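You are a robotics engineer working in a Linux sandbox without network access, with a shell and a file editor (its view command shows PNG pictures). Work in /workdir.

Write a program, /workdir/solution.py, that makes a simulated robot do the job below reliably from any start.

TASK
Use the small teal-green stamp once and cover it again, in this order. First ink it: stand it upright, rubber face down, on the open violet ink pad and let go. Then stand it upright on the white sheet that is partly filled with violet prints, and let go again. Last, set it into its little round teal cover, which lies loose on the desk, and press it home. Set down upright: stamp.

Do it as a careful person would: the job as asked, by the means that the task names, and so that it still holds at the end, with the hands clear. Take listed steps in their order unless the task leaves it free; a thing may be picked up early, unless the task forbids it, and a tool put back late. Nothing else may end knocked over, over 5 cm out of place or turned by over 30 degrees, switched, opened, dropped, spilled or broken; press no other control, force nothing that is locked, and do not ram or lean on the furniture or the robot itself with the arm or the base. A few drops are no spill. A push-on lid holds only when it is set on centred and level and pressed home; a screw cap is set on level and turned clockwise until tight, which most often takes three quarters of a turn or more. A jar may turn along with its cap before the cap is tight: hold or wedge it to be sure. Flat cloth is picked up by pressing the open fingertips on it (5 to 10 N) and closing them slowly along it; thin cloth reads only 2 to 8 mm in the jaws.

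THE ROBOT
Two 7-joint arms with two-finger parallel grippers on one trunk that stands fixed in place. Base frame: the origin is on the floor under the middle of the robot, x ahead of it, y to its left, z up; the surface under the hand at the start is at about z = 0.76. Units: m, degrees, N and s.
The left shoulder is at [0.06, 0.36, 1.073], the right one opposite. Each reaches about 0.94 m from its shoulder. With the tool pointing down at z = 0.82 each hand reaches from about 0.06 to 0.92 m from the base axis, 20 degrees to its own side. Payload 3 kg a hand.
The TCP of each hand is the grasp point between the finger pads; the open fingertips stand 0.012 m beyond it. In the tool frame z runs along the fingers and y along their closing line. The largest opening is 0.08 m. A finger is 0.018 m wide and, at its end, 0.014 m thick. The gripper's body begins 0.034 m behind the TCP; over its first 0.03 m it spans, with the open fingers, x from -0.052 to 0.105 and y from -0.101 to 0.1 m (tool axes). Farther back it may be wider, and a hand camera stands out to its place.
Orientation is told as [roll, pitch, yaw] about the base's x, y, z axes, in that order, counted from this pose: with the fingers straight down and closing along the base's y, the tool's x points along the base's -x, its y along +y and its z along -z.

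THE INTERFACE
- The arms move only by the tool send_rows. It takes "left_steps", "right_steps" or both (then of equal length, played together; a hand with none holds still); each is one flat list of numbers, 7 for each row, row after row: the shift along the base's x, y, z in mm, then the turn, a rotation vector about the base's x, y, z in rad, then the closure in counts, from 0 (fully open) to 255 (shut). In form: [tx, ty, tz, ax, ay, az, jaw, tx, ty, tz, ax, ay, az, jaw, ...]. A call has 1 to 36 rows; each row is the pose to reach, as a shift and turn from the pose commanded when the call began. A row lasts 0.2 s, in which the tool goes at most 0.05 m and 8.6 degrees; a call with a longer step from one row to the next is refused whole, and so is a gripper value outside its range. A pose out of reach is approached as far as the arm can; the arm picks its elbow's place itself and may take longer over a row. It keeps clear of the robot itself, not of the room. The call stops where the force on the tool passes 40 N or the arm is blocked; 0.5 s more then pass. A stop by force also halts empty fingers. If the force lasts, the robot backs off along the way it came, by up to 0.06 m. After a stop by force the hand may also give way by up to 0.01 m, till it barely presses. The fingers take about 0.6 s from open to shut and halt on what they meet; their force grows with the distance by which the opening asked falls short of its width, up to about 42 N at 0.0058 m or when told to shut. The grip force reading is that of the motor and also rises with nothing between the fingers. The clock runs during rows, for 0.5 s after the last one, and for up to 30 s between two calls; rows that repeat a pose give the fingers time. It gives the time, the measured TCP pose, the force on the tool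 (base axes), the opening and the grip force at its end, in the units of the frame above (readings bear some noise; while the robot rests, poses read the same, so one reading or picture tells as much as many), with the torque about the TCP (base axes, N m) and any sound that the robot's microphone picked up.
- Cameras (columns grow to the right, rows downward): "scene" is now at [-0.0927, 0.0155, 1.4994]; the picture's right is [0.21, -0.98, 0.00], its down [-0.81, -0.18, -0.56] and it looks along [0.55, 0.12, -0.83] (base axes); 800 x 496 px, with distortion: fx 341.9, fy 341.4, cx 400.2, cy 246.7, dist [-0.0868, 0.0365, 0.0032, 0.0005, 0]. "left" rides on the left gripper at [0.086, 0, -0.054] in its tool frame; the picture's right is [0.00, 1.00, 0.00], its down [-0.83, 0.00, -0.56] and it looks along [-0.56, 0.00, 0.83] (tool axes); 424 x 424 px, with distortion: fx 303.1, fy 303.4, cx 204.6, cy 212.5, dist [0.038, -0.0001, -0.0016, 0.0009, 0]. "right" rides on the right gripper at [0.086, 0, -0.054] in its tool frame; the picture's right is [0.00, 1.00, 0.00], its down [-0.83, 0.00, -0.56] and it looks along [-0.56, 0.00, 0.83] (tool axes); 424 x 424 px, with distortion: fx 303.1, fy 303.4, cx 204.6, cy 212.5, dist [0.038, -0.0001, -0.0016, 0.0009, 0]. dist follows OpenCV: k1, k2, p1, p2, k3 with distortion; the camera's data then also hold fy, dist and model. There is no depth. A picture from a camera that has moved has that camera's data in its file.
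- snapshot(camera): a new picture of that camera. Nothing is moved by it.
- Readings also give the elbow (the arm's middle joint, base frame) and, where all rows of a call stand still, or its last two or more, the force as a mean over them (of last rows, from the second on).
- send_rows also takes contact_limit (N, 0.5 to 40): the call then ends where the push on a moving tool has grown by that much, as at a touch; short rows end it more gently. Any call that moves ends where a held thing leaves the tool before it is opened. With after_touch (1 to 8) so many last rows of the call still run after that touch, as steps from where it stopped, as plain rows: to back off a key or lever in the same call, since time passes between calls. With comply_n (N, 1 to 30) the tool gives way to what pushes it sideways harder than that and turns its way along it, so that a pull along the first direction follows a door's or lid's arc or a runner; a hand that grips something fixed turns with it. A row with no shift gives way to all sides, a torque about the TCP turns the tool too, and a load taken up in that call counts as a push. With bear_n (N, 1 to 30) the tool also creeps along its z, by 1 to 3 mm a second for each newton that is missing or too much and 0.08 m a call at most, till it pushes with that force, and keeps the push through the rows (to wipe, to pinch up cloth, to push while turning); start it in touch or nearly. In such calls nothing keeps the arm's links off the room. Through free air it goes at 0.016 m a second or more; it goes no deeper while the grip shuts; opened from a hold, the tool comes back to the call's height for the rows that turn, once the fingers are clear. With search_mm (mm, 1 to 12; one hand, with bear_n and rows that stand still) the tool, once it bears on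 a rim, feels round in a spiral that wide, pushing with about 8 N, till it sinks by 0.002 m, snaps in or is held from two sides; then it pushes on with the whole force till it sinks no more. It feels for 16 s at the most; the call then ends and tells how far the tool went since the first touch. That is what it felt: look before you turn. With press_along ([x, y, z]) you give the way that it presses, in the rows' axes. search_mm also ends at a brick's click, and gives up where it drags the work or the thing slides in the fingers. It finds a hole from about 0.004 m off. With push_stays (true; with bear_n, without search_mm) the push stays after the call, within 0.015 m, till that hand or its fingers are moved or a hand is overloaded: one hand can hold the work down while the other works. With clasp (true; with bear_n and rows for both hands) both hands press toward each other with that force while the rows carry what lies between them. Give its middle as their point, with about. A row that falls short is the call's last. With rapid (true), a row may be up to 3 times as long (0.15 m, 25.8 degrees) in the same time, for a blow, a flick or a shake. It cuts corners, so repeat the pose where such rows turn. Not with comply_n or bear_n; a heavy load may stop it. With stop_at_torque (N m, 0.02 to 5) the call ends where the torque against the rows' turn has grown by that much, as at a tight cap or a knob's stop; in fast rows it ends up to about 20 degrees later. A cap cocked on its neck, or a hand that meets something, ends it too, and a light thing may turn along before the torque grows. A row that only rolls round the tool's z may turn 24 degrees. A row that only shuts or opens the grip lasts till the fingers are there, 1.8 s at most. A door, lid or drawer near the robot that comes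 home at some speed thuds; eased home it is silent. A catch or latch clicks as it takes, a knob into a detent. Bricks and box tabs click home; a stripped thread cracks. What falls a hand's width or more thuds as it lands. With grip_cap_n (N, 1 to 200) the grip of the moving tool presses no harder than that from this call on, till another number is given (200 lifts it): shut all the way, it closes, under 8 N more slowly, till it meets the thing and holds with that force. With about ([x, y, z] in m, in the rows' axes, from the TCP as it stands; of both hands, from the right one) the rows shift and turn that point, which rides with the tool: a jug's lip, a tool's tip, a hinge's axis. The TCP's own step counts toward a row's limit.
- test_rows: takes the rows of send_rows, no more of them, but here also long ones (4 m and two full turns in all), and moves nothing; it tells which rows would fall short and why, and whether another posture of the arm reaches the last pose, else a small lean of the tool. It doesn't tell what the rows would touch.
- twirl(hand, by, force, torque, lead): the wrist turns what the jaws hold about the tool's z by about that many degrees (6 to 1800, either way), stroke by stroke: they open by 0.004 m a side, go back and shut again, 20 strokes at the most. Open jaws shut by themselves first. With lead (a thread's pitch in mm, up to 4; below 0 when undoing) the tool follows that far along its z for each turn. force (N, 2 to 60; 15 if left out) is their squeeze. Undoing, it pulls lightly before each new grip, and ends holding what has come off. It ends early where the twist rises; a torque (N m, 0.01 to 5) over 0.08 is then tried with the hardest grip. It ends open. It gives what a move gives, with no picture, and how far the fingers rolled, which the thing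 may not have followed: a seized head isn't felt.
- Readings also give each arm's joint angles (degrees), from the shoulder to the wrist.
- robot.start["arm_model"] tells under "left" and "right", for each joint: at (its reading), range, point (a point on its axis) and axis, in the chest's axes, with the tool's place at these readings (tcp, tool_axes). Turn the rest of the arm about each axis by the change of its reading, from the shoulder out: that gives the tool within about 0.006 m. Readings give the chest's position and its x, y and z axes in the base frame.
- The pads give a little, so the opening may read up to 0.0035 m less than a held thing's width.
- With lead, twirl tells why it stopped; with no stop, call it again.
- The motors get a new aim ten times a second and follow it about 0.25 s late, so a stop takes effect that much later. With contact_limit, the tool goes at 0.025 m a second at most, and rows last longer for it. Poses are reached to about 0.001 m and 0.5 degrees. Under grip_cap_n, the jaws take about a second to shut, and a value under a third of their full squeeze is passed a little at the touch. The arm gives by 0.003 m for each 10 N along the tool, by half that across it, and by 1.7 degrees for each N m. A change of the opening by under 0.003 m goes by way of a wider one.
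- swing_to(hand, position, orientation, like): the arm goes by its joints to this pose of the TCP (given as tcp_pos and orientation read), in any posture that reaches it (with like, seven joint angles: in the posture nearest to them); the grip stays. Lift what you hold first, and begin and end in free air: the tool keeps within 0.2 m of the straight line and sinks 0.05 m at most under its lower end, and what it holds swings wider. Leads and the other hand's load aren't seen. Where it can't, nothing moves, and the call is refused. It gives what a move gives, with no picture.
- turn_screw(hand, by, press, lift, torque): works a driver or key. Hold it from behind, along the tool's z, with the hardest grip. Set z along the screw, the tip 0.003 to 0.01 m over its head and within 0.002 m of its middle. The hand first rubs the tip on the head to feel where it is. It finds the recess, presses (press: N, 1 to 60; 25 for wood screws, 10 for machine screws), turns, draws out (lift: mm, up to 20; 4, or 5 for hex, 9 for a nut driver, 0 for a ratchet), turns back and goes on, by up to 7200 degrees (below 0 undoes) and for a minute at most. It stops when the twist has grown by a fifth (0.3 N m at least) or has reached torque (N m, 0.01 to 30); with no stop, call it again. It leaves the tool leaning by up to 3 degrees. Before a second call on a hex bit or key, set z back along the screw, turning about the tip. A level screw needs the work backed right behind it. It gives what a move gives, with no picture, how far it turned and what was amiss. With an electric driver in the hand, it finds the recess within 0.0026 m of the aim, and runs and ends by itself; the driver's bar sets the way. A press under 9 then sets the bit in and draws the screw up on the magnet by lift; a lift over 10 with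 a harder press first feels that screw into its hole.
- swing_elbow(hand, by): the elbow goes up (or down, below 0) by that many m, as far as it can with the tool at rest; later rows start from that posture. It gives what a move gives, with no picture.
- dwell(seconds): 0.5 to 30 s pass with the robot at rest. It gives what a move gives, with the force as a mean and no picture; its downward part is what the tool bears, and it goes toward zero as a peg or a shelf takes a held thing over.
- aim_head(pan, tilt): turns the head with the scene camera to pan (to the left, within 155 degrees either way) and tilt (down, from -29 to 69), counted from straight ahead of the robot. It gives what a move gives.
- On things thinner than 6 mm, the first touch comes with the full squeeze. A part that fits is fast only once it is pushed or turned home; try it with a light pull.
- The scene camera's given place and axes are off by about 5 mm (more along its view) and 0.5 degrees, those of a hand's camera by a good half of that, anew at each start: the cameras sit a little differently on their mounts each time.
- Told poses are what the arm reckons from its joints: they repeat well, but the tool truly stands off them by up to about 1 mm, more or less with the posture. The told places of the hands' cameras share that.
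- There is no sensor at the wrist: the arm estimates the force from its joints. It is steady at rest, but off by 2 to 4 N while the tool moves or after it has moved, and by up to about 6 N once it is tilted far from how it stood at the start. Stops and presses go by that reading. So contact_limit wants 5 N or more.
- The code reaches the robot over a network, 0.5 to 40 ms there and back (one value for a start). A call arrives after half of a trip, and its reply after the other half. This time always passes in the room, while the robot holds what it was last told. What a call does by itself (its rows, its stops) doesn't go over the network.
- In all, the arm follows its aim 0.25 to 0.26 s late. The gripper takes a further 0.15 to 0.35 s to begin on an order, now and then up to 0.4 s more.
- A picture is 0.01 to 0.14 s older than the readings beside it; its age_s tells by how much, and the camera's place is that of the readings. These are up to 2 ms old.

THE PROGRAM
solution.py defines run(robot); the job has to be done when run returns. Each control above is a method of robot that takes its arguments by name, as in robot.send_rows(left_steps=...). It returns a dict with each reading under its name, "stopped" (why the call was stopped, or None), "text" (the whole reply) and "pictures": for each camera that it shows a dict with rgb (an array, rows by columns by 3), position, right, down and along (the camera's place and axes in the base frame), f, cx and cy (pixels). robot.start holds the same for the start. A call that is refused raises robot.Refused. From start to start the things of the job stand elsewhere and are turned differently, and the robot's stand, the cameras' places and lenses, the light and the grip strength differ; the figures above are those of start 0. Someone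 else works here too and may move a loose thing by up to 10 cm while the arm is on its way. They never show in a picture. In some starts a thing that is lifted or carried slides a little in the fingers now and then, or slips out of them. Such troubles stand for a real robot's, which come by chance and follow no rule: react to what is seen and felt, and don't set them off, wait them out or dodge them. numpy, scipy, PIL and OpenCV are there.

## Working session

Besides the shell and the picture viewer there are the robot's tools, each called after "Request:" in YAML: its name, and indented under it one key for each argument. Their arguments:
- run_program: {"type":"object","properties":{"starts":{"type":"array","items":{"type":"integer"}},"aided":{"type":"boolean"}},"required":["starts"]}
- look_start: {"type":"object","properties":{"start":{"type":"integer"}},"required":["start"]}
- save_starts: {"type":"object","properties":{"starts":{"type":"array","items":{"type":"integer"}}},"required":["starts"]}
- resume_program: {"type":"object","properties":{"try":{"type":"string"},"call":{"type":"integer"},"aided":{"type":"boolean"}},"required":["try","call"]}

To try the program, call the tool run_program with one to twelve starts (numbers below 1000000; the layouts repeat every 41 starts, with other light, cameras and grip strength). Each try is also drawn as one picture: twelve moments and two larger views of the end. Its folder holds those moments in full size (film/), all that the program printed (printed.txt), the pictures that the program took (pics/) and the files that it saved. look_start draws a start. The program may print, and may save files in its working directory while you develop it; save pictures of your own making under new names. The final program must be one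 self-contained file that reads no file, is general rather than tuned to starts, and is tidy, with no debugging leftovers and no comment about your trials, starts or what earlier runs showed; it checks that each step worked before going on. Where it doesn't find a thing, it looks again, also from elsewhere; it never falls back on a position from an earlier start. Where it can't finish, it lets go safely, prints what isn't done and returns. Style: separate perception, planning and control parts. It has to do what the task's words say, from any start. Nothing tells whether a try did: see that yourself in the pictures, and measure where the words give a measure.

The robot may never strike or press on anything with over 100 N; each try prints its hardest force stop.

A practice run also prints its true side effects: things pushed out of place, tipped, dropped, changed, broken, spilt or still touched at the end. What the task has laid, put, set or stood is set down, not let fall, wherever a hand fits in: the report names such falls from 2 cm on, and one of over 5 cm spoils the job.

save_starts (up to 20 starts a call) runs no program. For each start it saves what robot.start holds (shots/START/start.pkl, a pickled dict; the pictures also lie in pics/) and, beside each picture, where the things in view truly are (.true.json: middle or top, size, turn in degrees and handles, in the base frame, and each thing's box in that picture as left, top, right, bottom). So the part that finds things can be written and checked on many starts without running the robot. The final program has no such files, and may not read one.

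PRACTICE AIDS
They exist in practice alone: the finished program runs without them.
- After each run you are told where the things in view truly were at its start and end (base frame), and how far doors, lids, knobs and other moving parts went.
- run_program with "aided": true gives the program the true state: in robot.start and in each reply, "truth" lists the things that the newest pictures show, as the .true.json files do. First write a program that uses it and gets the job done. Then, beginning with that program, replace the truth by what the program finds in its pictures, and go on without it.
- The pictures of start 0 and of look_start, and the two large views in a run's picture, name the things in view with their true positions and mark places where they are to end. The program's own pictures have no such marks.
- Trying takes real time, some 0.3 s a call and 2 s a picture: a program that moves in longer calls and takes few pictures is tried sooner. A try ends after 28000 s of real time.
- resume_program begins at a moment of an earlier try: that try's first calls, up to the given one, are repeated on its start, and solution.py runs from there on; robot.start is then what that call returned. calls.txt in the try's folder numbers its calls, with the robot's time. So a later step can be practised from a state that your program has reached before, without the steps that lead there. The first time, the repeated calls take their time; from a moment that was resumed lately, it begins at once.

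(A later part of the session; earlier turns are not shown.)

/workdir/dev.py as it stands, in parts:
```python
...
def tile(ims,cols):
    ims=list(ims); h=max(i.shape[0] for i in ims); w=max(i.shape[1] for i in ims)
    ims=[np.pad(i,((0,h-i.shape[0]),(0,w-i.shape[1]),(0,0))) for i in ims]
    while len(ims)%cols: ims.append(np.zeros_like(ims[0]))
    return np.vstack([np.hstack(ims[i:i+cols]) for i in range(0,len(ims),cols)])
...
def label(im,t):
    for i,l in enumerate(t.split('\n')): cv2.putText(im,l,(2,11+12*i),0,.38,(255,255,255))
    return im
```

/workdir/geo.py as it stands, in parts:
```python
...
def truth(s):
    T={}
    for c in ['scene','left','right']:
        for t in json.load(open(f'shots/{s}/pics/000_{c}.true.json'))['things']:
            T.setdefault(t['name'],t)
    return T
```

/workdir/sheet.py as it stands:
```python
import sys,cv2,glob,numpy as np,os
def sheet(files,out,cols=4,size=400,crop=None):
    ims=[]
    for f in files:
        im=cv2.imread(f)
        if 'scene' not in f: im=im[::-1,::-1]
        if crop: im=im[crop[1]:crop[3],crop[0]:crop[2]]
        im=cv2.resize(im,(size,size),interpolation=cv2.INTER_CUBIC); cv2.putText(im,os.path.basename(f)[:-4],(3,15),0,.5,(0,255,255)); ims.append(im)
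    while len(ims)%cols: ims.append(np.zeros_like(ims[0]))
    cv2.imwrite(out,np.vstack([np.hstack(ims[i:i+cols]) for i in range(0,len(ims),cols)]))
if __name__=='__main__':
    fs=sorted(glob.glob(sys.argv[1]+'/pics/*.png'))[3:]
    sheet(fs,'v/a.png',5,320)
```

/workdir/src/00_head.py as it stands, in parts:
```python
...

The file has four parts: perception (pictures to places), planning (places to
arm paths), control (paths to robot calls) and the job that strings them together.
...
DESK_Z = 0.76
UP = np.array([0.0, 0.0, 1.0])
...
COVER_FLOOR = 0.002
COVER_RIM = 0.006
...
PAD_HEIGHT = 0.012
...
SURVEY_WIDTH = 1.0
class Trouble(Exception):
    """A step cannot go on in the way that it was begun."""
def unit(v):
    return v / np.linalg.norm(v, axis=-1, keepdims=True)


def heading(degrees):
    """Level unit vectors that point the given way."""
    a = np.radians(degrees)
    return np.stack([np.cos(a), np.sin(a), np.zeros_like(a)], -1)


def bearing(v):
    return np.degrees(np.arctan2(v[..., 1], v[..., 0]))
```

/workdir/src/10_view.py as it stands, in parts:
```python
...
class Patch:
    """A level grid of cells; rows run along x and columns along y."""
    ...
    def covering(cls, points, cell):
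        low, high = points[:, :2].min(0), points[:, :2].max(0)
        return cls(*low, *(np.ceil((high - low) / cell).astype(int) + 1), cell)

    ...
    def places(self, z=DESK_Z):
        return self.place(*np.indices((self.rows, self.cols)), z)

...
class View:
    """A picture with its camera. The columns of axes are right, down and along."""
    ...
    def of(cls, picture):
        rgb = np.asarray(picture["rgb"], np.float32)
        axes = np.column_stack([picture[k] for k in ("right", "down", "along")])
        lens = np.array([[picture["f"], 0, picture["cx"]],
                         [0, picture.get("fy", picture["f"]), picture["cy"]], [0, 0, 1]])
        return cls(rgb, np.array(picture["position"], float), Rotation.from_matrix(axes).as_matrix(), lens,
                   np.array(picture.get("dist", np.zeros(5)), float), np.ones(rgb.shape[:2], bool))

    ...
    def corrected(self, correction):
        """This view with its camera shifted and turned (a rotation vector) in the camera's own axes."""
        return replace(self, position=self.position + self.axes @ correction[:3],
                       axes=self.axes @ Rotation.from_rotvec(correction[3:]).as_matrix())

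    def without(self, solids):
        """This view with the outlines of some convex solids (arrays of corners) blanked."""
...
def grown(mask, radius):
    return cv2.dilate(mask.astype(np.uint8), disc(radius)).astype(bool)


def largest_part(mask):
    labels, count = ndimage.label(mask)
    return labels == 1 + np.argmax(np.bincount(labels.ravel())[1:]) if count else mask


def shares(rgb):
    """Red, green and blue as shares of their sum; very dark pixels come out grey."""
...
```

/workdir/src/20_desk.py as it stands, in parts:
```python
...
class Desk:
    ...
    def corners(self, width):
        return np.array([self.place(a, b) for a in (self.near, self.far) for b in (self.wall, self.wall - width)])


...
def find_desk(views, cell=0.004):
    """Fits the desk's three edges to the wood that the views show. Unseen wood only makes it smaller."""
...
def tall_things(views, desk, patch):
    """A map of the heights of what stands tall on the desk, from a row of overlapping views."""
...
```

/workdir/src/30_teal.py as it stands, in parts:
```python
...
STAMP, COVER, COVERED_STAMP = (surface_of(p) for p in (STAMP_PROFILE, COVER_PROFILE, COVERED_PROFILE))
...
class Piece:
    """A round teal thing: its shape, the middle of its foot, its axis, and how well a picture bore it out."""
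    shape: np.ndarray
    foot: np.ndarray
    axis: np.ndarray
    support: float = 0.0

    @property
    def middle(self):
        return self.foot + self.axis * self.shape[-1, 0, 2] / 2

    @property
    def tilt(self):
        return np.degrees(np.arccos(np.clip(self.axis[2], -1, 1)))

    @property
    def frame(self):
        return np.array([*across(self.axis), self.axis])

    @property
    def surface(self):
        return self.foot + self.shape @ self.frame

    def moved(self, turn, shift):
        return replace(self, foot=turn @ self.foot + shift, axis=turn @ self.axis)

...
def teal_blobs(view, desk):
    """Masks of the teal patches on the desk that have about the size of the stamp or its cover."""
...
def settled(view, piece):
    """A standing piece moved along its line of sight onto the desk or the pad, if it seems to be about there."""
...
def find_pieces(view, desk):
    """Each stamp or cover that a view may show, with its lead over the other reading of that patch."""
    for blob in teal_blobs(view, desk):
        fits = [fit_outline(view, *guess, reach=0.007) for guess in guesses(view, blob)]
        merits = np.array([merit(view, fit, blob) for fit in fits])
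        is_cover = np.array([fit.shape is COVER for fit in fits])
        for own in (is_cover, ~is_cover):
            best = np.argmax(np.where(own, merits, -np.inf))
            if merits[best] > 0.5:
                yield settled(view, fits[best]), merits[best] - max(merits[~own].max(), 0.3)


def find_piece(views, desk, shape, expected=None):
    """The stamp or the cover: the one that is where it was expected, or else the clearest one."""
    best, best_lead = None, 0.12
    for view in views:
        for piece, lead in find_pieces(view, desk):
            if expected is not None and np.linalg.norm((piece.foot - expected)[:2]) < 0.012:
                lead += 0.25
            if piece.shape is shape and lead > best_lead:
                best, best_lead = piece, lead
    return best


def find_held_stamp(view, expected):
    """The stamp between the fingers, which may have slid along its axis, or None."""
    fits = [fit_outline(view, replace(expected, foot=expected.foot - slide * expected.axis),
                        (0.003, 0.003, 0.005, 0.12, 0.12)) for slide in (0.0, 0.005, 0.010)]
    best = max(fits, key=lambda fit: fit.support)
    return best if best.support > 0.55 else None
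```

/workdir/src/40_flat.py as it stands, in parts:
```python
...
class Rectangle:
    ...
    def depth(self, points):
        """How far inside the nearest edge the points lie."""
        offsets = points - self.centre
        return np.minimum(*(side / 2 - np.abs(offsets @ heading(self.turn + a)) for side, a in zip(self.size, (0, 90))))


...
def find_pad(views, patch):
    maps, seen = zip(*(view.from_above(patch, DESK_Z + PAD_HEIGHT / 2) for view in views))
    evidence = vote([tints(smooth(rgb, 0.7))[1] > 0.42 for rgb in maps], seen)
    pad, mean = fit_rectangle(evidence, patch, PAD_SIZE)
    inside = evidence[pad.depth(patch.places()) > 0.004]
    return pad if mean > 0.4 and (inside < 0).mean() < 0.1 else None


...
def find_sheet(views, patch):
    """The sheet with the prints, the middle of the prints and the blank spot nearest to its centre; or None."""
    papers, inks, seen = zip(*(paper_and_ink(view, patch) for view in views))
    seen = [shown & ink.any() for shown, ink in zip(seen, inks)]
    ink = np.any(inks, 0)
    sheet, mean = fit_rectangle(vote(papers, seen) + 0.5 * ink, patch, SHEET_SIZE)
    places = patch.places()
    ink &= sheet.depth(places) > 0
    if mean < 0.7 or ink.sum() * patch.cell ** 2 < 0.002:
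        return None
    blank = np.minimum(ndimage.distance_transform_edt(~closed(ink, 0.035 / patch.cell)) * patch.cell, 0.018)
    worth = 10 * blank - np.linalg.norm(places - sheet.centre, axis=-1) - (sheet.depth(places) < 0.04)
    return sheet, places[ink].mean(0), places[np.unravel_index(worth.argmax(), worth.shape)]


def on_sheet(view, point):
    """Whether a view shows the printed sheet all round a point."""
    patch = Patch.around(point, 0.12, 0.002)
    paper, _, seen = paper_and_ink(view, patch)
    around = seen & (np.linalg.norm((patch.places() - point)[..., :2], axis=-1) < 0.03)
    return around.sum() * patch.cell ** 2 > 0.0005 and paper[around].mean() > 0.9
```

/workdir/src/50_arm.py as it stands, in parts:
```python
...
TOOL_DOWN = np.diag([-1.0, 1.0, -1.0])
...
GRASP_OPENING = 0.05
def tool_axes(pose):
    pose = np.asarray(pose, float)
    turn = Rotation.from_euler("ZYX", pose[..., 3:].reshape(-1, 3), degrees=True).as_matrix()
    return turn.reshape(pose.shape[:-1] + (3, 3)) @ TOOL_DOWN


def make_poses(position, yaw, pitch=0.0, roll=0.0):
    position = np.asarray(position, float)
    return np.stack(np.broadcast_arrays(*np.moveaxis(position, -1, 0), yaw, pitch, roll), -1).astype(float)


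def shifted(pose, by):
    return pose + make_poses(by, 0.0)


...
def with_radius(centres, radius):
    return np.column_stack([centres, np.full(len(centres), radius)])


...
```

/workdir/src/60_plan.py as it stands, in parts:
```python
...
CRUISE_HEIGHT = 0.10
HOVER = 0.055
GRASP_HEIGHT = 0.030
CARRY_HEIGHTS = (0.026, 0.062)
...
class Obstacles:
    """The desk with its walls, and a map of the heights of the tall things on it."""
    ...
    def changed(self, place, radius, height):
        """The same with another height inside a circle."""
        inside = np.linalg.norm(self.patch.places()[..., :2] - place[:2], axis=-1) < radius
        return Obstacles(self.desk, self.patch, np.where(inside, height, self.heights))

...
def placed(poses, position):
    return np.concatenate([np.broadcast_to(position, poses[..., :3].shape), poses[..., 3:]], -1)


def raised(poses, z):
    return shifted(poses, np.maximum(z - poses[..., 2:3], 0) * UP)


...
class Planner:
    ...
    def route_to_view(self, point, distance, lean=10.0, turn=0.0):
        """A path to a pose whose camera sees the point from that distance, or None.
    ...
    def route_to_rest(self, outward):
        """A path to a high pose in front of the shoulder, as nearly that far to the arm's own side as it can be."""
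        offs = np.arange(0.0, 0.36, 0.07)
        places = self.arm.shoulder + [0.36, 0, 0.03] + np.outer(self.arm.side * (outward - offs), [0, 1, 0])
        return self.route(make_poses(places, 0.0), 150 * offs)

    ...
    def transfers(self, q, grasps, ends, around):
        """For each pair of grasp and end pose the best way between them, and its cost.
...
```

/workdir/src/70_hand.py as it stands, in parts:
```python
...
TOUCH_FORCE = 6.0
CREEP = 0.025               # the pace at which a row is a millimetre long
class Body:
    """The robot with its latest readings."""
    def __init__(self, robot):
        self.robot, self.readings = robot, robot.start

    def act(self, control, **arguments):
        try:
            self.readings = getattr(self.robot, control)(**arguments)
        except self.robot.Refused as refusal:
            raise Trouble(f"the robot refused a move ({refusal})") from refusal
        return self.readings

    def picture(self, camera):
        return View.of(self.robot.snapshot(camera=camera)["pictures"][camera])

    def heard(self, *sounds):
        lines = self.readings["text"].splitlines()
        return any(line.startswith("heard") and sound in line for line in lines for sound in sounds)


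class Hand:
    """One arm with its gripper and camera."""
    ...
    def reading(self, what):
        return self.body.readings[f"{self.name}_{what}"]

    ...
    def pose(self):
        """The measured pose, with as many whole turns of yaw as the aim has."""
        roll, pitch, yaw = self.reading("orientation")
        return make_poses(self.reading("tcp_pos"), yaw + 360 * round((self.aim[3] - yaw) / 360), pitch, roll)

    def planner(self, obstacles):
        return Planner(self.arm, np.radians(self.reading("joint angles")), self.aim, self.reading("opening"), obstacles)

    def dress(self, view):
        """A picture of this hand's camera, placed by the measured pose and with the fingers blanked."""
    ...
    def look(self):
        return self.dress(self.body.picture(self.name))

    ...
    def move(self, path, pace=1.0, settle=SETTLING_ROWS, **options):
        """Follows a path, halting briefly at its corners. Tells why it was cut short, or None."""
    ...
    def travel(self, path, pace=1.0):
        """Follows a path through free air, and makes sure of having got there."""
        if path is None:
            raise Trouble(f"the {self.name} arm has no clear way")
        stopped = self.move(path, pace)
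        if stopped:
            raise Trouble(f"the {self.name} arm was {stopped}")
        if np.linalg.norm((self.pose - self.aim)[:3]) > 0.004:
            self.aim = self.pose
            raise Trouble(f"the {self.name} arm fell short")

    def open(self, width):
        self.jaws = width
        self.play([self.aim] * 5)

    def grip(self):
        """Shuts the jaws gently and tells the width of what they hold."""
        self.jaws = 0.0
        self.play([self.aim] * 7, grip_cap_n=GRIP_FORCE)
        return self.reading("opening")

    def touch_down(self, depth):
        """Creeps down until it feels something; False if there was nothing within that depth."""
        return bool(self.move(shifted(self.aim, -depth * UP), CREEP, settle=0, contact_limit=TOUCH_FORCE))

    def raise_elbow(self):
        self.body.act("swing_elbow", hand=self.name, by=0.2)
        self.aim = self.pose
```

```bash
cd /workdir && python3 - <<'EOF'
import re
def sub(f,a,b):
    s=open(f).read(); assert s.count(a)==1,(f,a,s.count(a)); open(f,'w').write(s.replace(a,b))
sub('src/10_view.py','''def largest_part(mask):
    labels, count = ndimage.label(mask)
    return labels == 1 + np.argmax(np.bincount(labels.ravel())[1:]) if count else mask


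''','')
sub('src/00_head.py','''def bearing(v):
    return np.degrees(np.arctan2(v[..., 1], v[..., 0]))
''','''def bearing(v):
    return np.degrees(np.arctan2(v[..., 1], v[..., 0]))


def apart(a, b):
    """The distance between points as seen from above."""
    return np.linalg.norm(a[..., :2] - b[..., :2], axis=-1)
''')
sub('src/30_teal.py','''    """Each stamp or cover that a view may show, with its lead over the other reading of that patch."""
    for blob in teal_blobs(view, desk):
''','''    """Each stamp or cover that a view may show, with its lead over the other reading of that patch.

    A patch that is partly out of sight has no lead.
    """
    fringe = grown(np.pad(~view.clear, 1, constant_values=True), 3)[1:-1, 1:-1]
    for blob in teal_blobs(view, desk):
''')
sub('src/30_teal.py','''                yield settled(view, fits[best]), merits[best] - max(merits[~own].max(), 0.3)
''','''                lead = merits[best] - max(merits[~own].max(), 0.3)
                yield settled(view, fits[best]), min(lead, 0.0) if (blob & fringe).any() else lead
''')
sub('src/30_teal.py','''np.linalg.norm((piece.foot - expected)[:2]) < 0.012''','apart(piece.foot, expected) < 0.012')
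sub('src/40_flat.py','''(np.linalg.norm((patch.places() - point)[..., :2], axis=-1) < 0.03)''','(apart(patch.places(), point) < 0.03)')
sub('src/60_plan.py','''        inside = np.linalg.norm(self.patch.places()[..., :2] - place[:2], axis=-1) < radius
        return Obstacles(self.desk, self.patch, np.where(inside, height, self.heights))''','''        inside = apart(self.patch.places(), place) < radius
        return Obstacles(self.desk, self.patch, np.where(inside, height, self.heights))''')
sub('src/60_plan.py','''        return best


def held_stamp_balls(grasp):
    return with_radius(np.outer([-0.022, -0.008], UP @ tool_axes(grasp)), 0.013)
''','''        return best

    def onward(self, goal):
        """The path that takes the lifted stamp to over a goal, or None."""
        turns = shifted(self.pose, goal + GRASP_HEIGHT * UP - self.pose[:3])
        for turn in (0.0, 30.0, 60.0, 100.0, 150.0):
            ends = turns + make_poses(np.zeros(3), np.unique([-turn, turn]))
            paths, cost = self.transfers(np.tile(self.joints, (len(ends), 1)), np.tile(self.pose, (len(ends), 1)),
                                         ends, self.obstacles)
            if np.isfinite(cost).any():
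                return paths[np.argmin(cost)]
        return None


def held_stamp_balls(grasp):
    return with_radius(np.outer([-0.022, -0.008], UP @ tool_axes(grasp)), 0.013)


def upright_pose(pose, held, foot):
    """The pose nearest to a given one that has the held stamp upright with its foot at a point."""
    axis = tool_axes(pose) @ held.axis
    about = np.cross(axis, UP)
    tool = Rotation.from_rotvec(unit(about + 1e-12) * np.arccos(np.clip(axis[2], -1, 1))).as_matrix() @ tool_axes(pose)
    yaw, pitch, roll = Rotation.from_matrix(tool @ TOOL_DOWN).as_euler("ZYX", degrees=True)
    return make_poses(foot - tool @ held.foot, yaw + 360 * round((pose[3] - yaw) / 360), pitch, roll)


def peeking_pose(pose):
    """A pose close by from which the camera sees, past the held stamp, what lies under this one."""
    return shifted(pose, (0.006 + 0.0007 * max(pose[4], 0)) * heading(pose[3]))
''')
sub('src/70_hand.py','''        if np.linalg.norm((self.pose - self.aim)[:3]) > 0.004:
            self.aim = self.pose
            raise Trouble(f"the {self.name} arm fell short")
''','''        miss, self.aim = np.linalg.norm((self.pose - self.aim)[:3]), self.pose
        if miss > 0.004:
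            raise Trouble(f"the {self.name} arm fell short")
''')
sub('src/70_hand.py','''        self.robot, self.readings = robot, robot.start
''','''        self.robot, self.readings = robot, robot.start
        self.sounds = ""
''')
sub('src/70_hand.py','''from refusal
        return self.readings
''','''from refusal
        self.sounds += "".join(line for line in self.readings["text"].splitlines() if line.startswith("heard"))
        return self.readings
''')
sub('src/70_hand.py','''
    def heard(self, *sounds):
        lines = self.readings["text"].splitlines()
        return any(line.startswith("heard") and sound in line for line in lines for sound in sounds)
''','')
sub('src/70_hand.py','''    def planner(self, obstacles):''','''    @property
    def holding(self):
        return self.jaws == 0 and self.reading("opening") > 0.010

    def to_base(self, piece):
        return piece.moved(tool_axes(self.pose), self.pose[:3])

    def to_tool(self, piece):
        return piece.moved(tool_axes(self.pose).T, -self.pose[:3] @ tool_axes(self.pose))

    def planner(self, obstacles):''')
sub('src/70_hand.py','''    def touch_down(self, depth):
        """Creeps down until it feels something; False if there was nothing within that depth."""
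        return bool(self.move(shifted(self.aim, -depth * UP), CREEP, settle=0, contact_limit=TOUCH_FORCE))
''','''    def touch_down(self, depth, force=TOUCH_FORCE):
        """Creeps down until it feels that force; False if there was nothing within that depth."""
        return bool(self.move(shifted(self.aim, -depth * UP), CREEP, settle=0, contact_limit=force))
''')
EOF
cat > src/45_things.py <<'EOF'
# ----------------------------------------------------------------------------
# Perception: the things of the job, as last seen
# Each has a place (None while it is lost) and finds itself anew in views.
# ----------------------------------------------------------------------------
class Thing:
    name = ""
    place = None

    def find(self, views, desk):
        """Updates the place from some views; False if they don't show the thing."""
        raise NotImplementedError

    def bears(self, stamp):
        """Whether the stamp stands where it is meant to stand on this thing."""
        return stamp.tilt < 10 and apart(stamp.foot, self.place) < 0.015 and abs(stamp.foot[2] - self.place[2]) < 0.004


class Stamp(Thing):
    name = "the teal stamp"
    piece = None

    @property
    def place(self):
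        return self.piece and self.piece.foot

    def find(self, views, desk):
        piece = find_piece(views, desk, STAMP, self.place)
        self.piece = piece or self.piece
        return piece is not None


class Cover(Thing):
    name = "the teal cover"
    piece = None

    def find(self, views, desk):
        piece = find_piece(views, desk, COVER, self.place)
        if piece:
            self.piece, self.place = piece, piece.foot + COVER_FLOOR * UP
        return piece is not None


class Pad(Thing):
    name = "the violet ink pad"

    def find(self, views, desk):
        pad = find_pad(views, Patch.covering(desk.corners(SURVEY_WIDTH), 0.002))
        if pad:
            self.place = pad.centre + PAD_HEIGHT * UP
        return pad is not None


class Sheet(Thing):
    name = "the printed sheet"
    prints = None

    def find(self, views, desk):
        if self.place is not None and on_sheet(views[-1], self.place):
            return True
        found = find_sheet(views, Patch.covering(desk.corners(SURVEY_WIDTH), 0.003))
        if found:
            self.prints, self.place = found
        return found is not None


class Spot(Thing):
    """A bare place, where there is nothing to look for."""
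    name = "its last place"

    def __init__(self, place):
        self.place = place


EOF
python3 - <<'EOF'
def sub(f,a,b):
    s=open(f).read(); assert s.count(a)==1,(f,a,s.count(a)); open(f,'w').write(s.replace(a,b))
sub('/workdir/src/40_flat.py','''"""The sheet with the prints, the middle of the prints and the blank spot nearest to its centre; or None."""''','''"""The middle of the prints on the sheet, and the blank spot nearest to the sheet's centre; or None."""''')
sub('/workdir/src/40_flat.py','return sheet, places[ink]','return places[ink]')
EOF
cat > src/80_job.py <<'EOF'
# ----------------------------------------------------------------------------
# The job
# ----------------------------------------------------------------------------
ATTEMPTS = 8
CARRY_PACE = 0.4
LINE_UP_GAP = 0.004
PRESS_FORCE = 15.0
CALIBRATION_LOOKS = ((0.26, 10.0, -45.0), (0.15, 34.0, -45.0), (0.15, 34.0, 45.0), (0.26, 22.0, 45.0))
CLOSE_LOOKS = ((0.22, 28.0, 0.0), (0.26, 32.0, 60.0), (0.26, 32.0, -60.0))


class Job:
    def __init__(self, robot):
        self.body = Body(robot)
        self.hand, self.other = Hand(self.body, "left"), Hand(self.body, "right")
        self.stamp, self.pad, self.sheet, self.cover = Stamp(), Pad(), Sheet(), Cover()
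        self.map = None             # the obstacles, without the teal stamp
        self.held = None            # the stamp in the tool's frame
        self.origin = None          # where the stamp was last picked up

    @property
    def desk(self):
        return self.map.desk

    def planner(self, hand=None):
        """A planner for an empty hand, which keeps clear of the stamp too."""
        obstacles = self.map
        if self.stamp.piece:
            top = self.stamp.piece.surface[..., 2].max()
            obstacles = obstacles.changed(self.stamp.piece.middle, 0.014, top - DESK_Z)
        return (hand or self.hand).planner(obstacles)

    # Looking around ---------------------------------------------------------
    def first_sight_of_desk(self):
        pictures = self.body.robot.start["pictures"]
        views = [View.of(pictures["scene"])] + [h.dress(View.of(pictures[h.name])) for h in (self.hand, self.other)]
        for pan in (0.0, 35.0, -35.0, None):
            desk = find_desk(views)
            if desk:
                return desk
            if pan is not None:
                self.body.act("aim_head", pan=pan, tilt=50.0)
                views.append(self.body.picture("scene"))
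        raise Trouble("the desk is not in sight")

    def looks(self, stations):
        """Views from those stations (point, distance, lean, turn) that the empty hand can get to."""
        for station in stations:
            path = self.planner().route_to_view(*station)
            if path is not None:
                self.hand.travel(path)
                yield self.hand.look()

    def row_of_stations(self, ahead, distance, lean=10.0, turn=0.0):
        desk = self.desk
        return [(desk.place(desk.near + ahead, desk.wall - aside), distance, lean, turn)
                for aside in np.arange(0.18, 0.63, 0.11)]

    def search(self, thing):
        """Looks for a thing where it was last seen, then all over the desk from several sides."""
        stations = [] if thing.place is None else [(thing.place, *look) for look in CLOSE_LOOKS]
        stations += self.row_of_stations(0.14, 0.3, 25.0, -50.0) + self.row_of_stations(0.38, 0.3, 25.0, 50.0)[::-1]
        stations += self.row_of_stations(0.25, 0.42, 20.0, 30.0)
        views = []
        for view in self.looks(stations):
            views.append(view)
            if thing.find(views[-5:], self.desk):
                return
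        raise Trouble(f"{thing.name} is nowhere to be seen")

    def calibrate(self, earlier=()):
        """Finds out how the camera sits on the hand, from views of the prints."""
        views = [*earlier, *self.looks((self.sheet.prints, *look) for look in CALIBRATION_LOOKS)]
        self.hand.correction = calibrate(views, self.sheet.prints)

    def make_room(self):
        """Parks the idle arm and brings the working one in front of the body."""
        self.other.travel(self.planner(self.other).route_to_rest(0.14))
        self.hand.travel(self.planner().route_to_rest(-0.14))
        self.hand.raise_elbow()

    def survey(self):
        self.map = Obstacles(self.first_sight_of_desk())
        self.make_room()
        views = list(self.looks(self.row_of_stations(0.25, 0.42)))
        self.map = Obstacles(find_desk(views) or self.desk)
        if not (views and self.sheet.find(views, self.desk)):
            self.search(self.sheet)
        self.calibrate(views[-2:])
        if self.hand.correction is not None:
            views = [view.corrected(self.hand.correction) for view in views]
        self.map = Obstacles(self.desk, self.map.patch, tall_things(views, self.desk, self.map.patch))
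        for view in views:
            for piece, _ in find_pieces(view, self.desk):
                self.map = self.map.changed(piece.middle, 0.024, 0.0)
        for thing in (self.pad, self.cover, self.stamp):
            if not (views and thing.find(views, self.desk)):
                self.search(thing)

    # Picking up -------------------------------------------------------------
    def plan_carry(self, target):
        """The carry by the working hand, after a change of hands if only the other one is up to it."""
        carry = self.planner().carry(self.stamp.place, target.place, self.map)
        if carry is None and self.planner(self.other).carry(self.stamp.place, target.place, self.map):
            self.hand, self.other = self.other, self.hand
            self.make_room()
            if self.hand.correction is None:
                self.calibrate()
            carry = self.planner().carry(self.stamp.place, target.place, self.map)
        if carry is None:
            raise Trouble(f"neither arm can bring the stamp to {target.name}")
        return carry

    def spot_stamp(self):
        """Makes sure that the stamp still stands under the open hand, and where exactly."""
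        expected = self.stamp.place
        if not self.stamp.find([self.hand.look()], self.desk) or apart(self.stamp.place, expected) > 0.012 \
                or self.stamp.piece.tilt > 10:
            raise Trouble("the stamp is not standing where it was")
        return placed(self.hand.aim, self.stamp.place + GRASP_HEIGHT * UP)

    def pick_up(self, target):
        """Takes the stamp and brings it to over the target."""
        hand = self.hand
        carry = self.plan_carry(target)
        hand = self.hand
        hand.jaws = GRASP_OPENING
        hand.travel(carry.approach)
        grasp = self.spot_stamp()
        hand.travel(shifted(grasp, 0.03 * UP), 0.5)
        if hand.move(grasp, 0.1, contact_limit=10.0):
            raise Trouble("the hand met something on its way down")
        hand.travel(self.spot_stamp(), 0.1)
        if not 0.014 < hand.grip() < 0.026:
            hand.open(GRASP_OPENING)
            raise Trouble("the fingers missed the stamp")
        self.origin = self.stamp.place
        self.held = hand.to_tool(self.stamp.piece)
        self.look_holding()
        hand.travel([*carry.transfer[:-1], peeking_pose(carry.transfer[-1])], CARRY_PACE)

    # Setting down -----------------------------------------------------------
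    def look_holding(self):
        """Sees how the stamp sits in the fingers now. Gives the view with the stamp blanked."""
        view = self.hand.look()
        stamp = find_held_stamp(view, self.hand.to_base(self.held))
        if stamp is None:
            raise Trouble("the stamp is not seen in the fingers")
        self.held = self.hand.to_tool(stamp)
        return view.without([stamp.surface])

    def hover_over(self, place):
        path = self.hand.planner(self.map).onward(place)
        if path is not None:
            self.hand.travel([*path[:-1], peeking_pose(path[-1])], CARRY_PACE)
        return path is not None

    def close_in(self, target):
        """Gets the stamp over the target as it lies now; looks round if it has been moved."""
        views = []
        around = [target.place + 0.08 * heading(a) for a in np.arange(0.0, 360.0, 60.0)]
        for _ in range(12):
            views.append(self.look_holding())
            if target.find(views, self.desk):
                if len(views) == 1 and apart(self.hand.aim, peeking_pose(placed(self.hand.aim, target.place))) < 0.02:
                    return
                views = []
                if not self.hover_over(target.place):
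                    break
            elif not any(self.hover_over(around.pop()) for _ in range(len(around))):
                break
        self.put_back()
        self.search(target)
        raise Trouble(f"{target.name} had to be sought with an empty hand")

    def line_up(self, foot):
        """Holds the stamp upright with its foot at a point, making up for slides in the fingers."""
        for _ in range(3):
            self.hand.travel(upright_pose(self.hand.aim, self.held, foot), 0.15)
            self.look_holding()
            stamp = self.hand.to_base(self.held)
            if apart(stamp.foot, foot) < 0.0007 and stamp.tilt < 2.5:
                return

    def set_down(self, target):
        top = COVER_RIM - COVER_FLOOR if target is self.cover else 0.0
        self.line_up(target.place + (top + LINE_UP_GAP) * UP)
        if not self.hand.touch_down(top + LINE_UP_GAP + 0.012):
            raise Trouble(f"{target.name} was not felt")
        self.look_holding()
        height = self.hand.to_base(self.held).foot[2] - target.place[2]
        if abs(height) > (0.0023 if target is self.cover else 0.004):
            raise Trouble(f"the stamp came to rest {1000 * height:.0f} mm over {target.name}")

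    def press_home(self):
        self.hand.touch_down(0.010, PRESS_FORCE)
        if "snap" not in self.body.sounds:
            raise Trouble("the cover did not snap on")

    def let_go(self):
        self.stamp.piece = self.hand.to_base(self.held)
        self.hand.open(GRASP_OPENING)
        self.held = None
        self.hand.travel(shifted(self.hand.aim, HOVER * UP), 0.4)

    def put_back(self):
        self.hover_over(self.origin)
        self.hand.travel(upright_pose(self.hand.aim, self.held, self.hand.to_base(self.held).foot), 0.15)
        self.hand.touch_down(self.hand.to_base(self.held).foot[2] - DESK_Z + 0.01)
        self.let_go()

    def confirm(self, target):
        if not (self.stamp.find([self.hand.look()], self.desk) and target.bears(self.stamp.piece)):
            raise Trouble(f"the stamp is not seen standing on {target.name}")

    # The steps --------------------------------------------------------------
    def back_off(self):
        hand = self.hand
        if hand.holding:
            hand.travel(raised(hand.aim, hand.aim[2] + DESK_Z + CARRY_HEIGHTS[0] - hand.to_base(self.held).foot[2]), 0.3)
            return
        if self.held:
            self.stamp.piece, self.held = hand.to_base(self.held), None
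            hand.open(GRASP_OPENING)
        hand.travel(raised(hand.aim, DESK_Z + CRUISE_HEIGHT), 0.4)
        self.search(self.stamp)

    def bring(self, target):
        """Stands the stamp on a target and lets go, trying again after what goes wrong."""
        for attempt in range(ATTEMPTS):
            try:
                if attempt:
                    self.back_off()
                if not self.hand.holding:
                    self.pick_up(target)
                self.close_in(target)
                self.body.sounds = ""
                self.set_down(target)
                if target is self.cover:
                    self.press_home()
                self.let_go()
                self.confirm(target)
                return
            except Trouble as trouble:
                print(f"On the way to {target.name}: {trouble}.")
        raise Trouble(f"{ATTEMPTS} attempts failed")

    def withdraw(self):
        """Leaves the stamp standing and the hands clear."""
        if self.hand.holding:
            self.put_back()
        if self.map:
            self.hand.travel(self.planner().route_to_rest(-0.14))


def run(robot):
    job = Job(robot)
    steps = [("ink the stamp", job.pad), ("stamp the sheet", job.sheet), ("cover the stamp", job.cover)]
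    try:
        job.survey()
        while steps:
            job.bring(steps[0][1])
            print(f"Done: {steps.pop(0)[0]}.")
    except Trouble as trouble:
        print(f"Gave up: {trouble}. Not done: {', '.join(step for step, _ in steps)}.")
    try:
        job.withdraw()
    except Trouble as trouble:
        print(f"The arm is not back at rest: {trouble}.")
EOF
cat > harness.py <<'EOF'


# ---- practice only ----
import pickle as _pickle, time as _time, traceback as _traceback
np.set_printoptions(precision=1, suppress=True, linewidth=200)
_REC = [None]
class _Recorder:
    def __init__(s, robot):
        s._r = robot; s.start = robot.start; s.Refused = robot.Refused; s.log = [('start', {}, s._strip(robot.start))]
        s.truth = {}; s._note(robot.start)
    def _strip(s, reply):
        r = dict(reply); r['pictures'] = {c: {k: v for k, v in p.items() if k != 'rgb'} for c, p in reply.get('pictures', {}).items()}
        return r
    def _note(s, reply):
        t = reply.get('truth') or []
        for x in (t['things'] if isinstance(t, dict) else t): s.truth[x['name']] = x
    def __getattr__(s, name):
        f = getattr(s._r, name)
        def call(**k):
            r = f(**k); s.log.append((name, k, s._strip(r))); s._note(r)
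            extra = [x for x in r['text'].split('\n') if x.startswith(('heard', 'stopped')) or 'reach' in x]
            if extra and name != 'swing_elbow': print('   [%d %s] %s' % (len(s.log) - 1, name, ' | '.join(x[:90] for x in extra)))
            return r
        return call
def _err(piece, name):
    t = _REC[0].truth.get(name)
    return '' if not t or piece is None else 'err %s true tilt %s' % (1000 * (piece.middle - t['centre']), t.get('tilt'))
def _wrap(cls, name, after):
    f = getattr(cls, name)
    def g(self, *a, **k):
        r = f(self, *a, **k); print('  %3d %s %s' % (len(_REC[0].log) - 1, name, after(self, r, *a))); return r
    setattr(cls, name, g)
def _held(j, r):
    s = j.hand.to_base(j.held)
    return 'foot %s axis %s sup %.2f open %.1f z %.1f tilt %.1f %s' % (1000 * j.held.foot, 57.3 * j.held.axis[:2], s.support, 1000 * j.hand.reading('opening'), 1000 * (s.foot[2] - DESK_Z), s.tilt, _err(s, 'teal smile stamp'))
_wrap(Job, 'look_holding', _held)
_wrap(Job, 'calibrate', lambda j, r, *a: None if j.hand.correction is None else 1000 * j.hand.correction)
_wrap(Job, 'plan_carry', lambda j, c, t: '%s pitch %d yaw %d>%d z %.3f cost %d' % (j.hand.name, c.transfer[0, 4], c.transfer[0, 3], c.transfer[-1, 3], c.transfer[0, 2], c.cost))
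_wrap(Stamp, 'find', lambda s, r, *a: 'stamp %s' % r + (' %s tilt %d sup %.2f %s' % (1000 * s.place, s.piece.tilt, s.piece.support, _err(s.piece, 'teal smile stamp')) if r else ''))
_wrap(Cover, 'find', lambda s, r, *a: 'cover %s' % r + (' %s sup %.2f %s' % (1000 * s.place, s.piece.support, _err(s.piece, 'cover of the teal stamp')) if r else ''))
_wrap(Pad, 'find', lambda s, r, *a: 'pad %s' % r + (' %s' % (1000 * s.place) if r else ''))
_wrap(Sheet, 'find', lambda s, r, *a: 'sheet %s' % r + (' %s' % (1000 * s.place) if r else ''))
_wrap(Hand, 'touch_down', lambda h, r, *a: '%s z %.1f F %s' % (r, 1000 * (h.pose[2] - DESK_Z), h.reading('ft_force')))
_run = run
def run(robot):
    rec = _REC[0] = _Recorder(robot); t = _time.process_time()
    try: _run(rec)
    except Exception: print(_traceback.format_exc())
    finally:
        print('calls', len(rec.log), 'pictures', sum(n == 'snapshot' for n, _, _ in rec.log), 'cpu %.1f' % (_time.process_time() - t))
        _pickle.dump(rec.log, open('log.pkl', 'wb'))
EOF
./build.sh
```

```text
1559 solution.py
```

Request:
run_program:
  starts: [0]
  aided: true

```text
start 0: the program ran to its end; ended at 190 s after 120 calls; force stops 0; side effects: none; picture: runs/011_start0/film.png
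truly, at the start (base frame, m): teal smile stamp middle [0.795, 0.075, 0.78], turned -137.0 degrees; violet ink pad middle [0.493, 0.129, 0.766], turned -41.0 degrees; half stamped sheet middle [0.623, -0.191, 0.76], its own corners [[0.463, -0.105, 0.76], [0.489, -0.314, 0.76], [0.784, -0.277, 0.76], [0.758, -0.069, 0.761]], 100% lying open; cover of the teal stamp middle [0.561, 0.018, 0.763], turned 39.0 degrees; pink wink stamp middle [0.638, -0.065, 0.782], turned -50.0 degrees; cream heart stamp middle [0.671, -0.059, 0.782], turned -100.0 degrees; cover of the pink stamp middle [0.638, -0.065, 0.763], turned -50.0 degrees; cover of the cream stamp middle [0.671, -0.059, 0.763], turned -100.0 degrees; lid of the violet ink pad middle [0.7, 0.2, 0.766], turned -90.0 degrees
truly, at the end (base frame, m): teal smile stamp middle [0.496, 0.126, 0.792], turned -135.0 degrees; violet ink pad middle [0.494, 0.128, 0.766], turned -40.0 degrees; half stamped sheet middle [0.63, -0.193, 0.76], its own corners [[0.467, -0.112, 0.76], [0.498, -0.319, 0.76], [0.792, -0.275, 0.76], [0.761, -0.067, 0.761]], 100% lying open; cover of the teal stamp middle [0.561, 0.018, 0.763], turned 39.0 degrees; lid of the red ink pad middle [0.54, -0.73, 0.77], turned -86.0 degrees; red ink pad middle [0.54, -0.728, 0.766], turned -86.0 degrees; lid of the violet ink pad middle [0.7, 0.2, 0.766], turned -90.0 degrees
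heet True [ 549.3 -210.1  760. ]
   [93 send_rows] left hand out of reach, approached as far as the arm can: row 7 (row 7: the arm is stretch
On the way to the printed sheet: the left arm fell short.
   95 look_holding foot [ 1.8  0.4 24.5] axis [16.3  0.5] sup 0.80 open 18.7 z 24.7 tilt 3.0 err [-5.3  2.8  5.7] true tilt 13
   95 find sheet True [ 549.3 -210.1  760. ]
   [96 send_rows] left hand out of reach, approached as far as the arm can: row 1 (row 1: the arm is stretch
On the way to the printed sheet: the left arm fell short.
   98 look_holding foot [ 1.7  0.5 24.7] axis [16.2  0.4] sup 0.82 open 18.7 z 25.9 tilt 2.5 err [-5.1  2.9  5.9] true tilt 14
   98 find sheet True [ 549.3 -210.1  760. ]
   [99 send_rows] left hand out of reach, approached as far as the arm can: row 2 (row 2: the arm is stretch
On the way to the printed sheet: the left arm fell short.
  101 look_holding foot [ 1.8  0.4 24.6] axis [16.   0.4] sup 0.78 open 18.7 z 26.8 tilt 2.0 err [-4.8  2.8  5.8] true tilt 14
  101 find sheet True [ 549.3 -210.1  760. ]
   [102 send_rows] left hand out of reach, approached as far as the arm can: row 1 (row 1: the arm is stretch
On the way to the printed sheet: the left arm fell short.
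  104 look_holding foot [ 1.7  0.4 24.8] axis [15.9  0.8] sup 0.75 open 18.7 z 25.9 tilt 1.7 err [-5.   3.3  5.9] true tilt 14
  104 find sheet True [ 549.3 -210.1  760. ]
   [105 send_rows] left hand out of reach, approached as far as the arm can: row 1 (row 1: the arm is stretch
On the way to the printed sheet: the left arm fell short.
  107 look_holding foot [ 1.8  0.4 24.6] axis [16.3  0.5] sup 0.76 open 18.7 z 25.4 tilt 1.9 err [-5.2  3.8  5.4] true tilt 15
  107 find sheet True [ 549.3 -210.1  760. ]
   [108 send_rows] left hand out of reach, approached as far as the arm can: row 1 (row 1: the arm is stretch
On the way to the printed sheet: the left arm fell short.
  110 look_holding foot [ 1.8  0.4 24.6] axis [16.3  0.8] sup 0.80 open 18.7 z 27.1 tilt 1.9 err [-5.4  3.1  6.1] true tilt 15
  110 find sheet True [ 549.3 -210.1  760. ]
   [111 send_rows] left hand out of reach, approached as far as the arm can: row 1 (row 1: the arm is stretch
On the way to the printed sheet: the left arm fell short.
Gave up: 8 attempts failed. Not done: stamp the sheet, cover the stamp.
   [117 send_rows] stopped in row 11 (left hand): the force on the tool changed by as much as was asked; the 
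  117 touch_down True z 43.0 F [0.6, -0.3, -0.1]
calls 121 pictures 44 cpu 22.6
```

```bash
cd /workdir && head -70 runs/011_start0/printed.txt | cut -c1-190; python3 sheet.py runs/011_start0
```

```text
   13 find sheet True [ 549.3 -210.1  760. ]
   21 calibrate [ 2.  -2.5  1.9  3.6  2.1 -3.2]
   21 find pad True [492.3 128.9 772. ]
   21 find cover True [560.8  18.  762. ] sup 0.93 err [-0.2 -0.   0. ] true tilt 0
   21 find stamp True [794.6  75.  760. ] tilt 0 sup 1.00 err [-0.4 -0.   0. ] true tilt 0
   21 plan_carry left pitch 0 yaw 15>15 z 0.816 cost 17
   23 find stamp True [794.2  74.7 760. ] tilt 0 sup 1.00 err [-0.8 -0.3  0. ] true tilt 0
   26 find stamp True [796.7  75.1 758.2] tilt 0 sup 0.90 err [ 1.7  0.1 -1.8] true tilt 0
   29 look_holding foot [-0.4  0.  27.4] axis [7.9 0.7] sup 0.92 open 19.4 z 0.5 tilt 7.8 err [-1.2 -0.4  0.3] true tilt 0
   32 look_holding foot [ 0.3  0.3 25.8] axis [12.9  0.1] sup 0.83 open 19.4 z 30.3 tilt 13.2 err [-3.3 -0.7  1.7] true tilt 0
   32 find pad True [492.3 128.9 772. ]
   34 look_holding foot [ 3.   0.2 22.2] axis [18.2  0.5] sup 0.90 open 19.4 z 20.4 tilt 5.5 err [-6.7 -1.8  6.3] true tilt 13
On the way to the violet ink pad: the left arm fell short.
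On the way to the violet ink pad: the left arm fell short.
   38 look_holding foot [ 1.5  1.7 23.7] axis [16.1 -2.3] sup 0.65 open 19.4 z 23.1 tilt 3.6 err [-4.7 -0.5  5.1] true tilt 18
   38 find pad True [494.3 128.9 772. ]
   40 look_holding foot [ 1.5  2.  23.6] axis [16.5 -2.5] sup 0.67 open 19.4 z 18.9 tilt 0.7 err [-4.6 -0.3  4.9] true tilt 16
   42 look_holding foot [ 0.2  1.7 25.7] axis [12.5 -2.2] sup 0.65 open 19.4 z 16.6 tilt 4.1 err [-2.8  0.   2.6] true tilt 16
   44 look_holding foot [-2.3  1.  29.2] axis [ 5.9 -1. ] sup 0.60 open 19.4 z 11.6 tilt 6.7 err [ 1.4  1.3 -1.5] true tilt 8
   [45 send_rows] stopped in row 3 (left hand): the force on the tool changed by as much as was asked; the c
   45 touch_down True z 40.7 F [0.5, 1.5, 0.4]
   46 look_holding foot [-3.   1.8 30.4] axis [ 2.3 -2.2] sup 0.71 open 19.4 z 10.3 tilt 10.2 err [ 3.1  1.8 -3. ] true tilt 8
   49 find stamp True [497.5 128.  763.6] tilt 0 sup 0.81 err [ 4.5  1.  -8.4] true tilt 0
On the way to the violet ink pad: the stamp is not seen standing on the violet ink pad.
   52 find stamp True [496.6 124.7 764.7] tilt 0 sup 0.53 err [ 3.6 -2.3 -7.3] true tilt 0
   52 plan_carry left pitch 0 yaw -30>-30 z 0.816 cost 3
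   54 find stamp True [492.6 127.3 772. ] tilt 0 sup 0.60 err [-0.4  0.3  0. ] true tilt 0
   57 find stamp True [493.5 127.  772. ] tilt 0 sup 0.75 err [ 0.5 -0.   0. ] true tilt 0
   60 look_holding foot [-2.5  0.6 30.6] axis [ 2.8 -0.2] sup 0.71 open 18.7 z 11.0 tilt 2.8 err [ 1.4 -0.1 -1. ] true tilt 0
   62 look_holding foot [-2.6  0.2 30.8] axis [2.1 0.4] sup 0.81 open 18.7 z 24.9 tilt 1.9 err [ 2.  -1.1 -1.1] true tilt 1
   62 find pad True [494.3 128.9 772. ]
   64 look_holding foot [-2.8  0.6 30.9] axis [ 2.3 -0.2] sup 0.72 open 18.7 z 16.2 tilt 1.0 err [ 2.1 -0.9 -1.8] true tilt 2
   66 look_holding foot [-2.8  0.5 30.7] axis [ 2.7 -0.1] sup 0.75 open 18.7 z 16.5 tilt 0.3 err [ 1.8 -0.9 -1.5] true tilt 2
   [67 send_rows] stopped in row 8 (left hand): the force on the tool changed by as much as was asked; the c
   67 touch_down True z 41.6 F [0.2, 0.9, 0.5]
   68 look_holding foot [-3.   0.2 31.2] axis [2.  0.5] sup 0.73 open 18.7 z 10.3 tilt 0.8 err [ 2.2 -1.6 -1.7] true tilt 2
   71 find stamp True [493.2 129.1 768.7] tilt 0 sup 0.59 err [ 2.2 -0.9 -3.3] true tilt 0
Done: ink the stamp.
   71 plan_carry left pitch 0 yaw -30>-30 z 0.816 cost 10
   73 find stamp True [493.7 128.5 768.5] tilt 0 sup 0.66 err [ 2.7 -1.5 -3.5] true tilt 0
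   76 find stamp True [491.6 129.9 772. ] tilt 0 sup 0.65 err [ 0.6 -0.1  0. ] true tilt 0
   79 look_holding foot [-2.6  0.9 30.7] axis [ 3.3 -0.7] sup 0.70 open 18.7 z 10.8 tilt 3.3 err [ 2.   0.  -1.2] true tilt 0
   82 look_holding foot [-2.5  0.9 31.1] axis [ 0.9 -0.5] sup 0.80 open 18.7 z 25.0 tilt 1.0 err [ 2.3 -0.7 -2. ] true tilt 1
   82 find sheet True [ 549.3 -210.1  760. ]
   84 look_holding foot [-2.   0.9 30.4] axis [ 3.  -0.4] sup 0.78 open 18.7 z 4.6 tilt 2.3 err [ 1.7  0.  -0.4] true tilt 1
   86 look_holding foot [-1.4  0.4 29.2] axis [6.7 0.4] sup 0.76 open 18.7 z 5.8 tilt 3.8 err [ 0.1  0.4 -0.3] true tilt 3
   88 look_holding foot [-1.1  0.4 28.7] axis [7.8 0.5] sup 0.68 open 18.7 z 3.8 tilt 1.1 err [-0.5  1.1  0.8] true tilt 7
   [89 send_rows] stopped in row 7 (left hand): the force on the tool changed by as much as was asked; the c
   89 touch_down True z 30.4 F [0.9, 0.8, 1.1]
   90 look_holding foot [ 0.4  0.2 26.6] axis [12.5  0.7] sup 0.92 open 18.7 z 4.0 tilt 5.8 err [-3.8  2.1  2.9] true tilt 7
On the way to the printed sheet: the stamp came to rest 4 mm over the printed sheet.
   92 look_holding foot [ 1.9  0.4 24.4] axis [16.4  0.3] sup 0.94 open 18.7 z 27.9 tilt 9.7 err [-5.9  3.6  5.6] true tilt 7
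   92 find sheet True [ 549.3 -210.1  760. ]
   [93 send_rows] left hand out of reach, approached as far as the arm can: row 7 (row 7: the arm is stretch
On the way to the printed sheet: the left arm fell short.
   95 look_holding foot [ 1.8  0.4 24.5] axis [16.3  0.5] sup 0.80 open 18.7 z 24.7 tilt 3.0 err [-5.3  2.8  5.7] true tilt 13
   95 find sheet True [ 549.3 -210.1  760. ]
   [96 send_rows] left hand out of reach, approached as far as the arm can: row 1 (row 1: the arm is stretch
On the way to the printed sheet: the left arm fell short.
   98 look_holding foot [ 1.7  0.5 24.7] axis [16.2  0.4] sup 0.82 open 18.7 z 25.9 tilt 2.5 err [-5.1  2.9  5.9] true tilt 14
   98 find sheet True [ 549.3 -210.1  760. ]
   [99 send_rows] left hand out of reach, approached as far as the arm can: row 2 (row 2: the arm is stretch
On the way to the printed sheet: the left arm fell short.
  101 look_holding foot [ 1.8  0.4 24.6] axis [16.   0.4] sup 0.78 open 18.7 z 26.8 tilt 2.0 err [-4.8  2.8  5.8] true tilt 14
  101 find sheet True [ 549.3 -210.1  760. ]
   [102 send_rows] left hand out of reach, approached as far as the arm can: row 1 (row 1: the arm is stretch
On the way to the printed sheet: the left arm fell short.
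  104 look_holding foot [ 1.7  0.4 24.8] axis [15.9  0.8] sup 0.75 open 18.7 z 25.9 tilt 1.7 err [-5.   3.3  5.9] true tilt 14
  104 find sheet True [ 549.3 -210.1  760. ]
   [105 send_rows] left hand out of reach, approached as far as the arm can: row 1 (row 1: the arm is stretch
```

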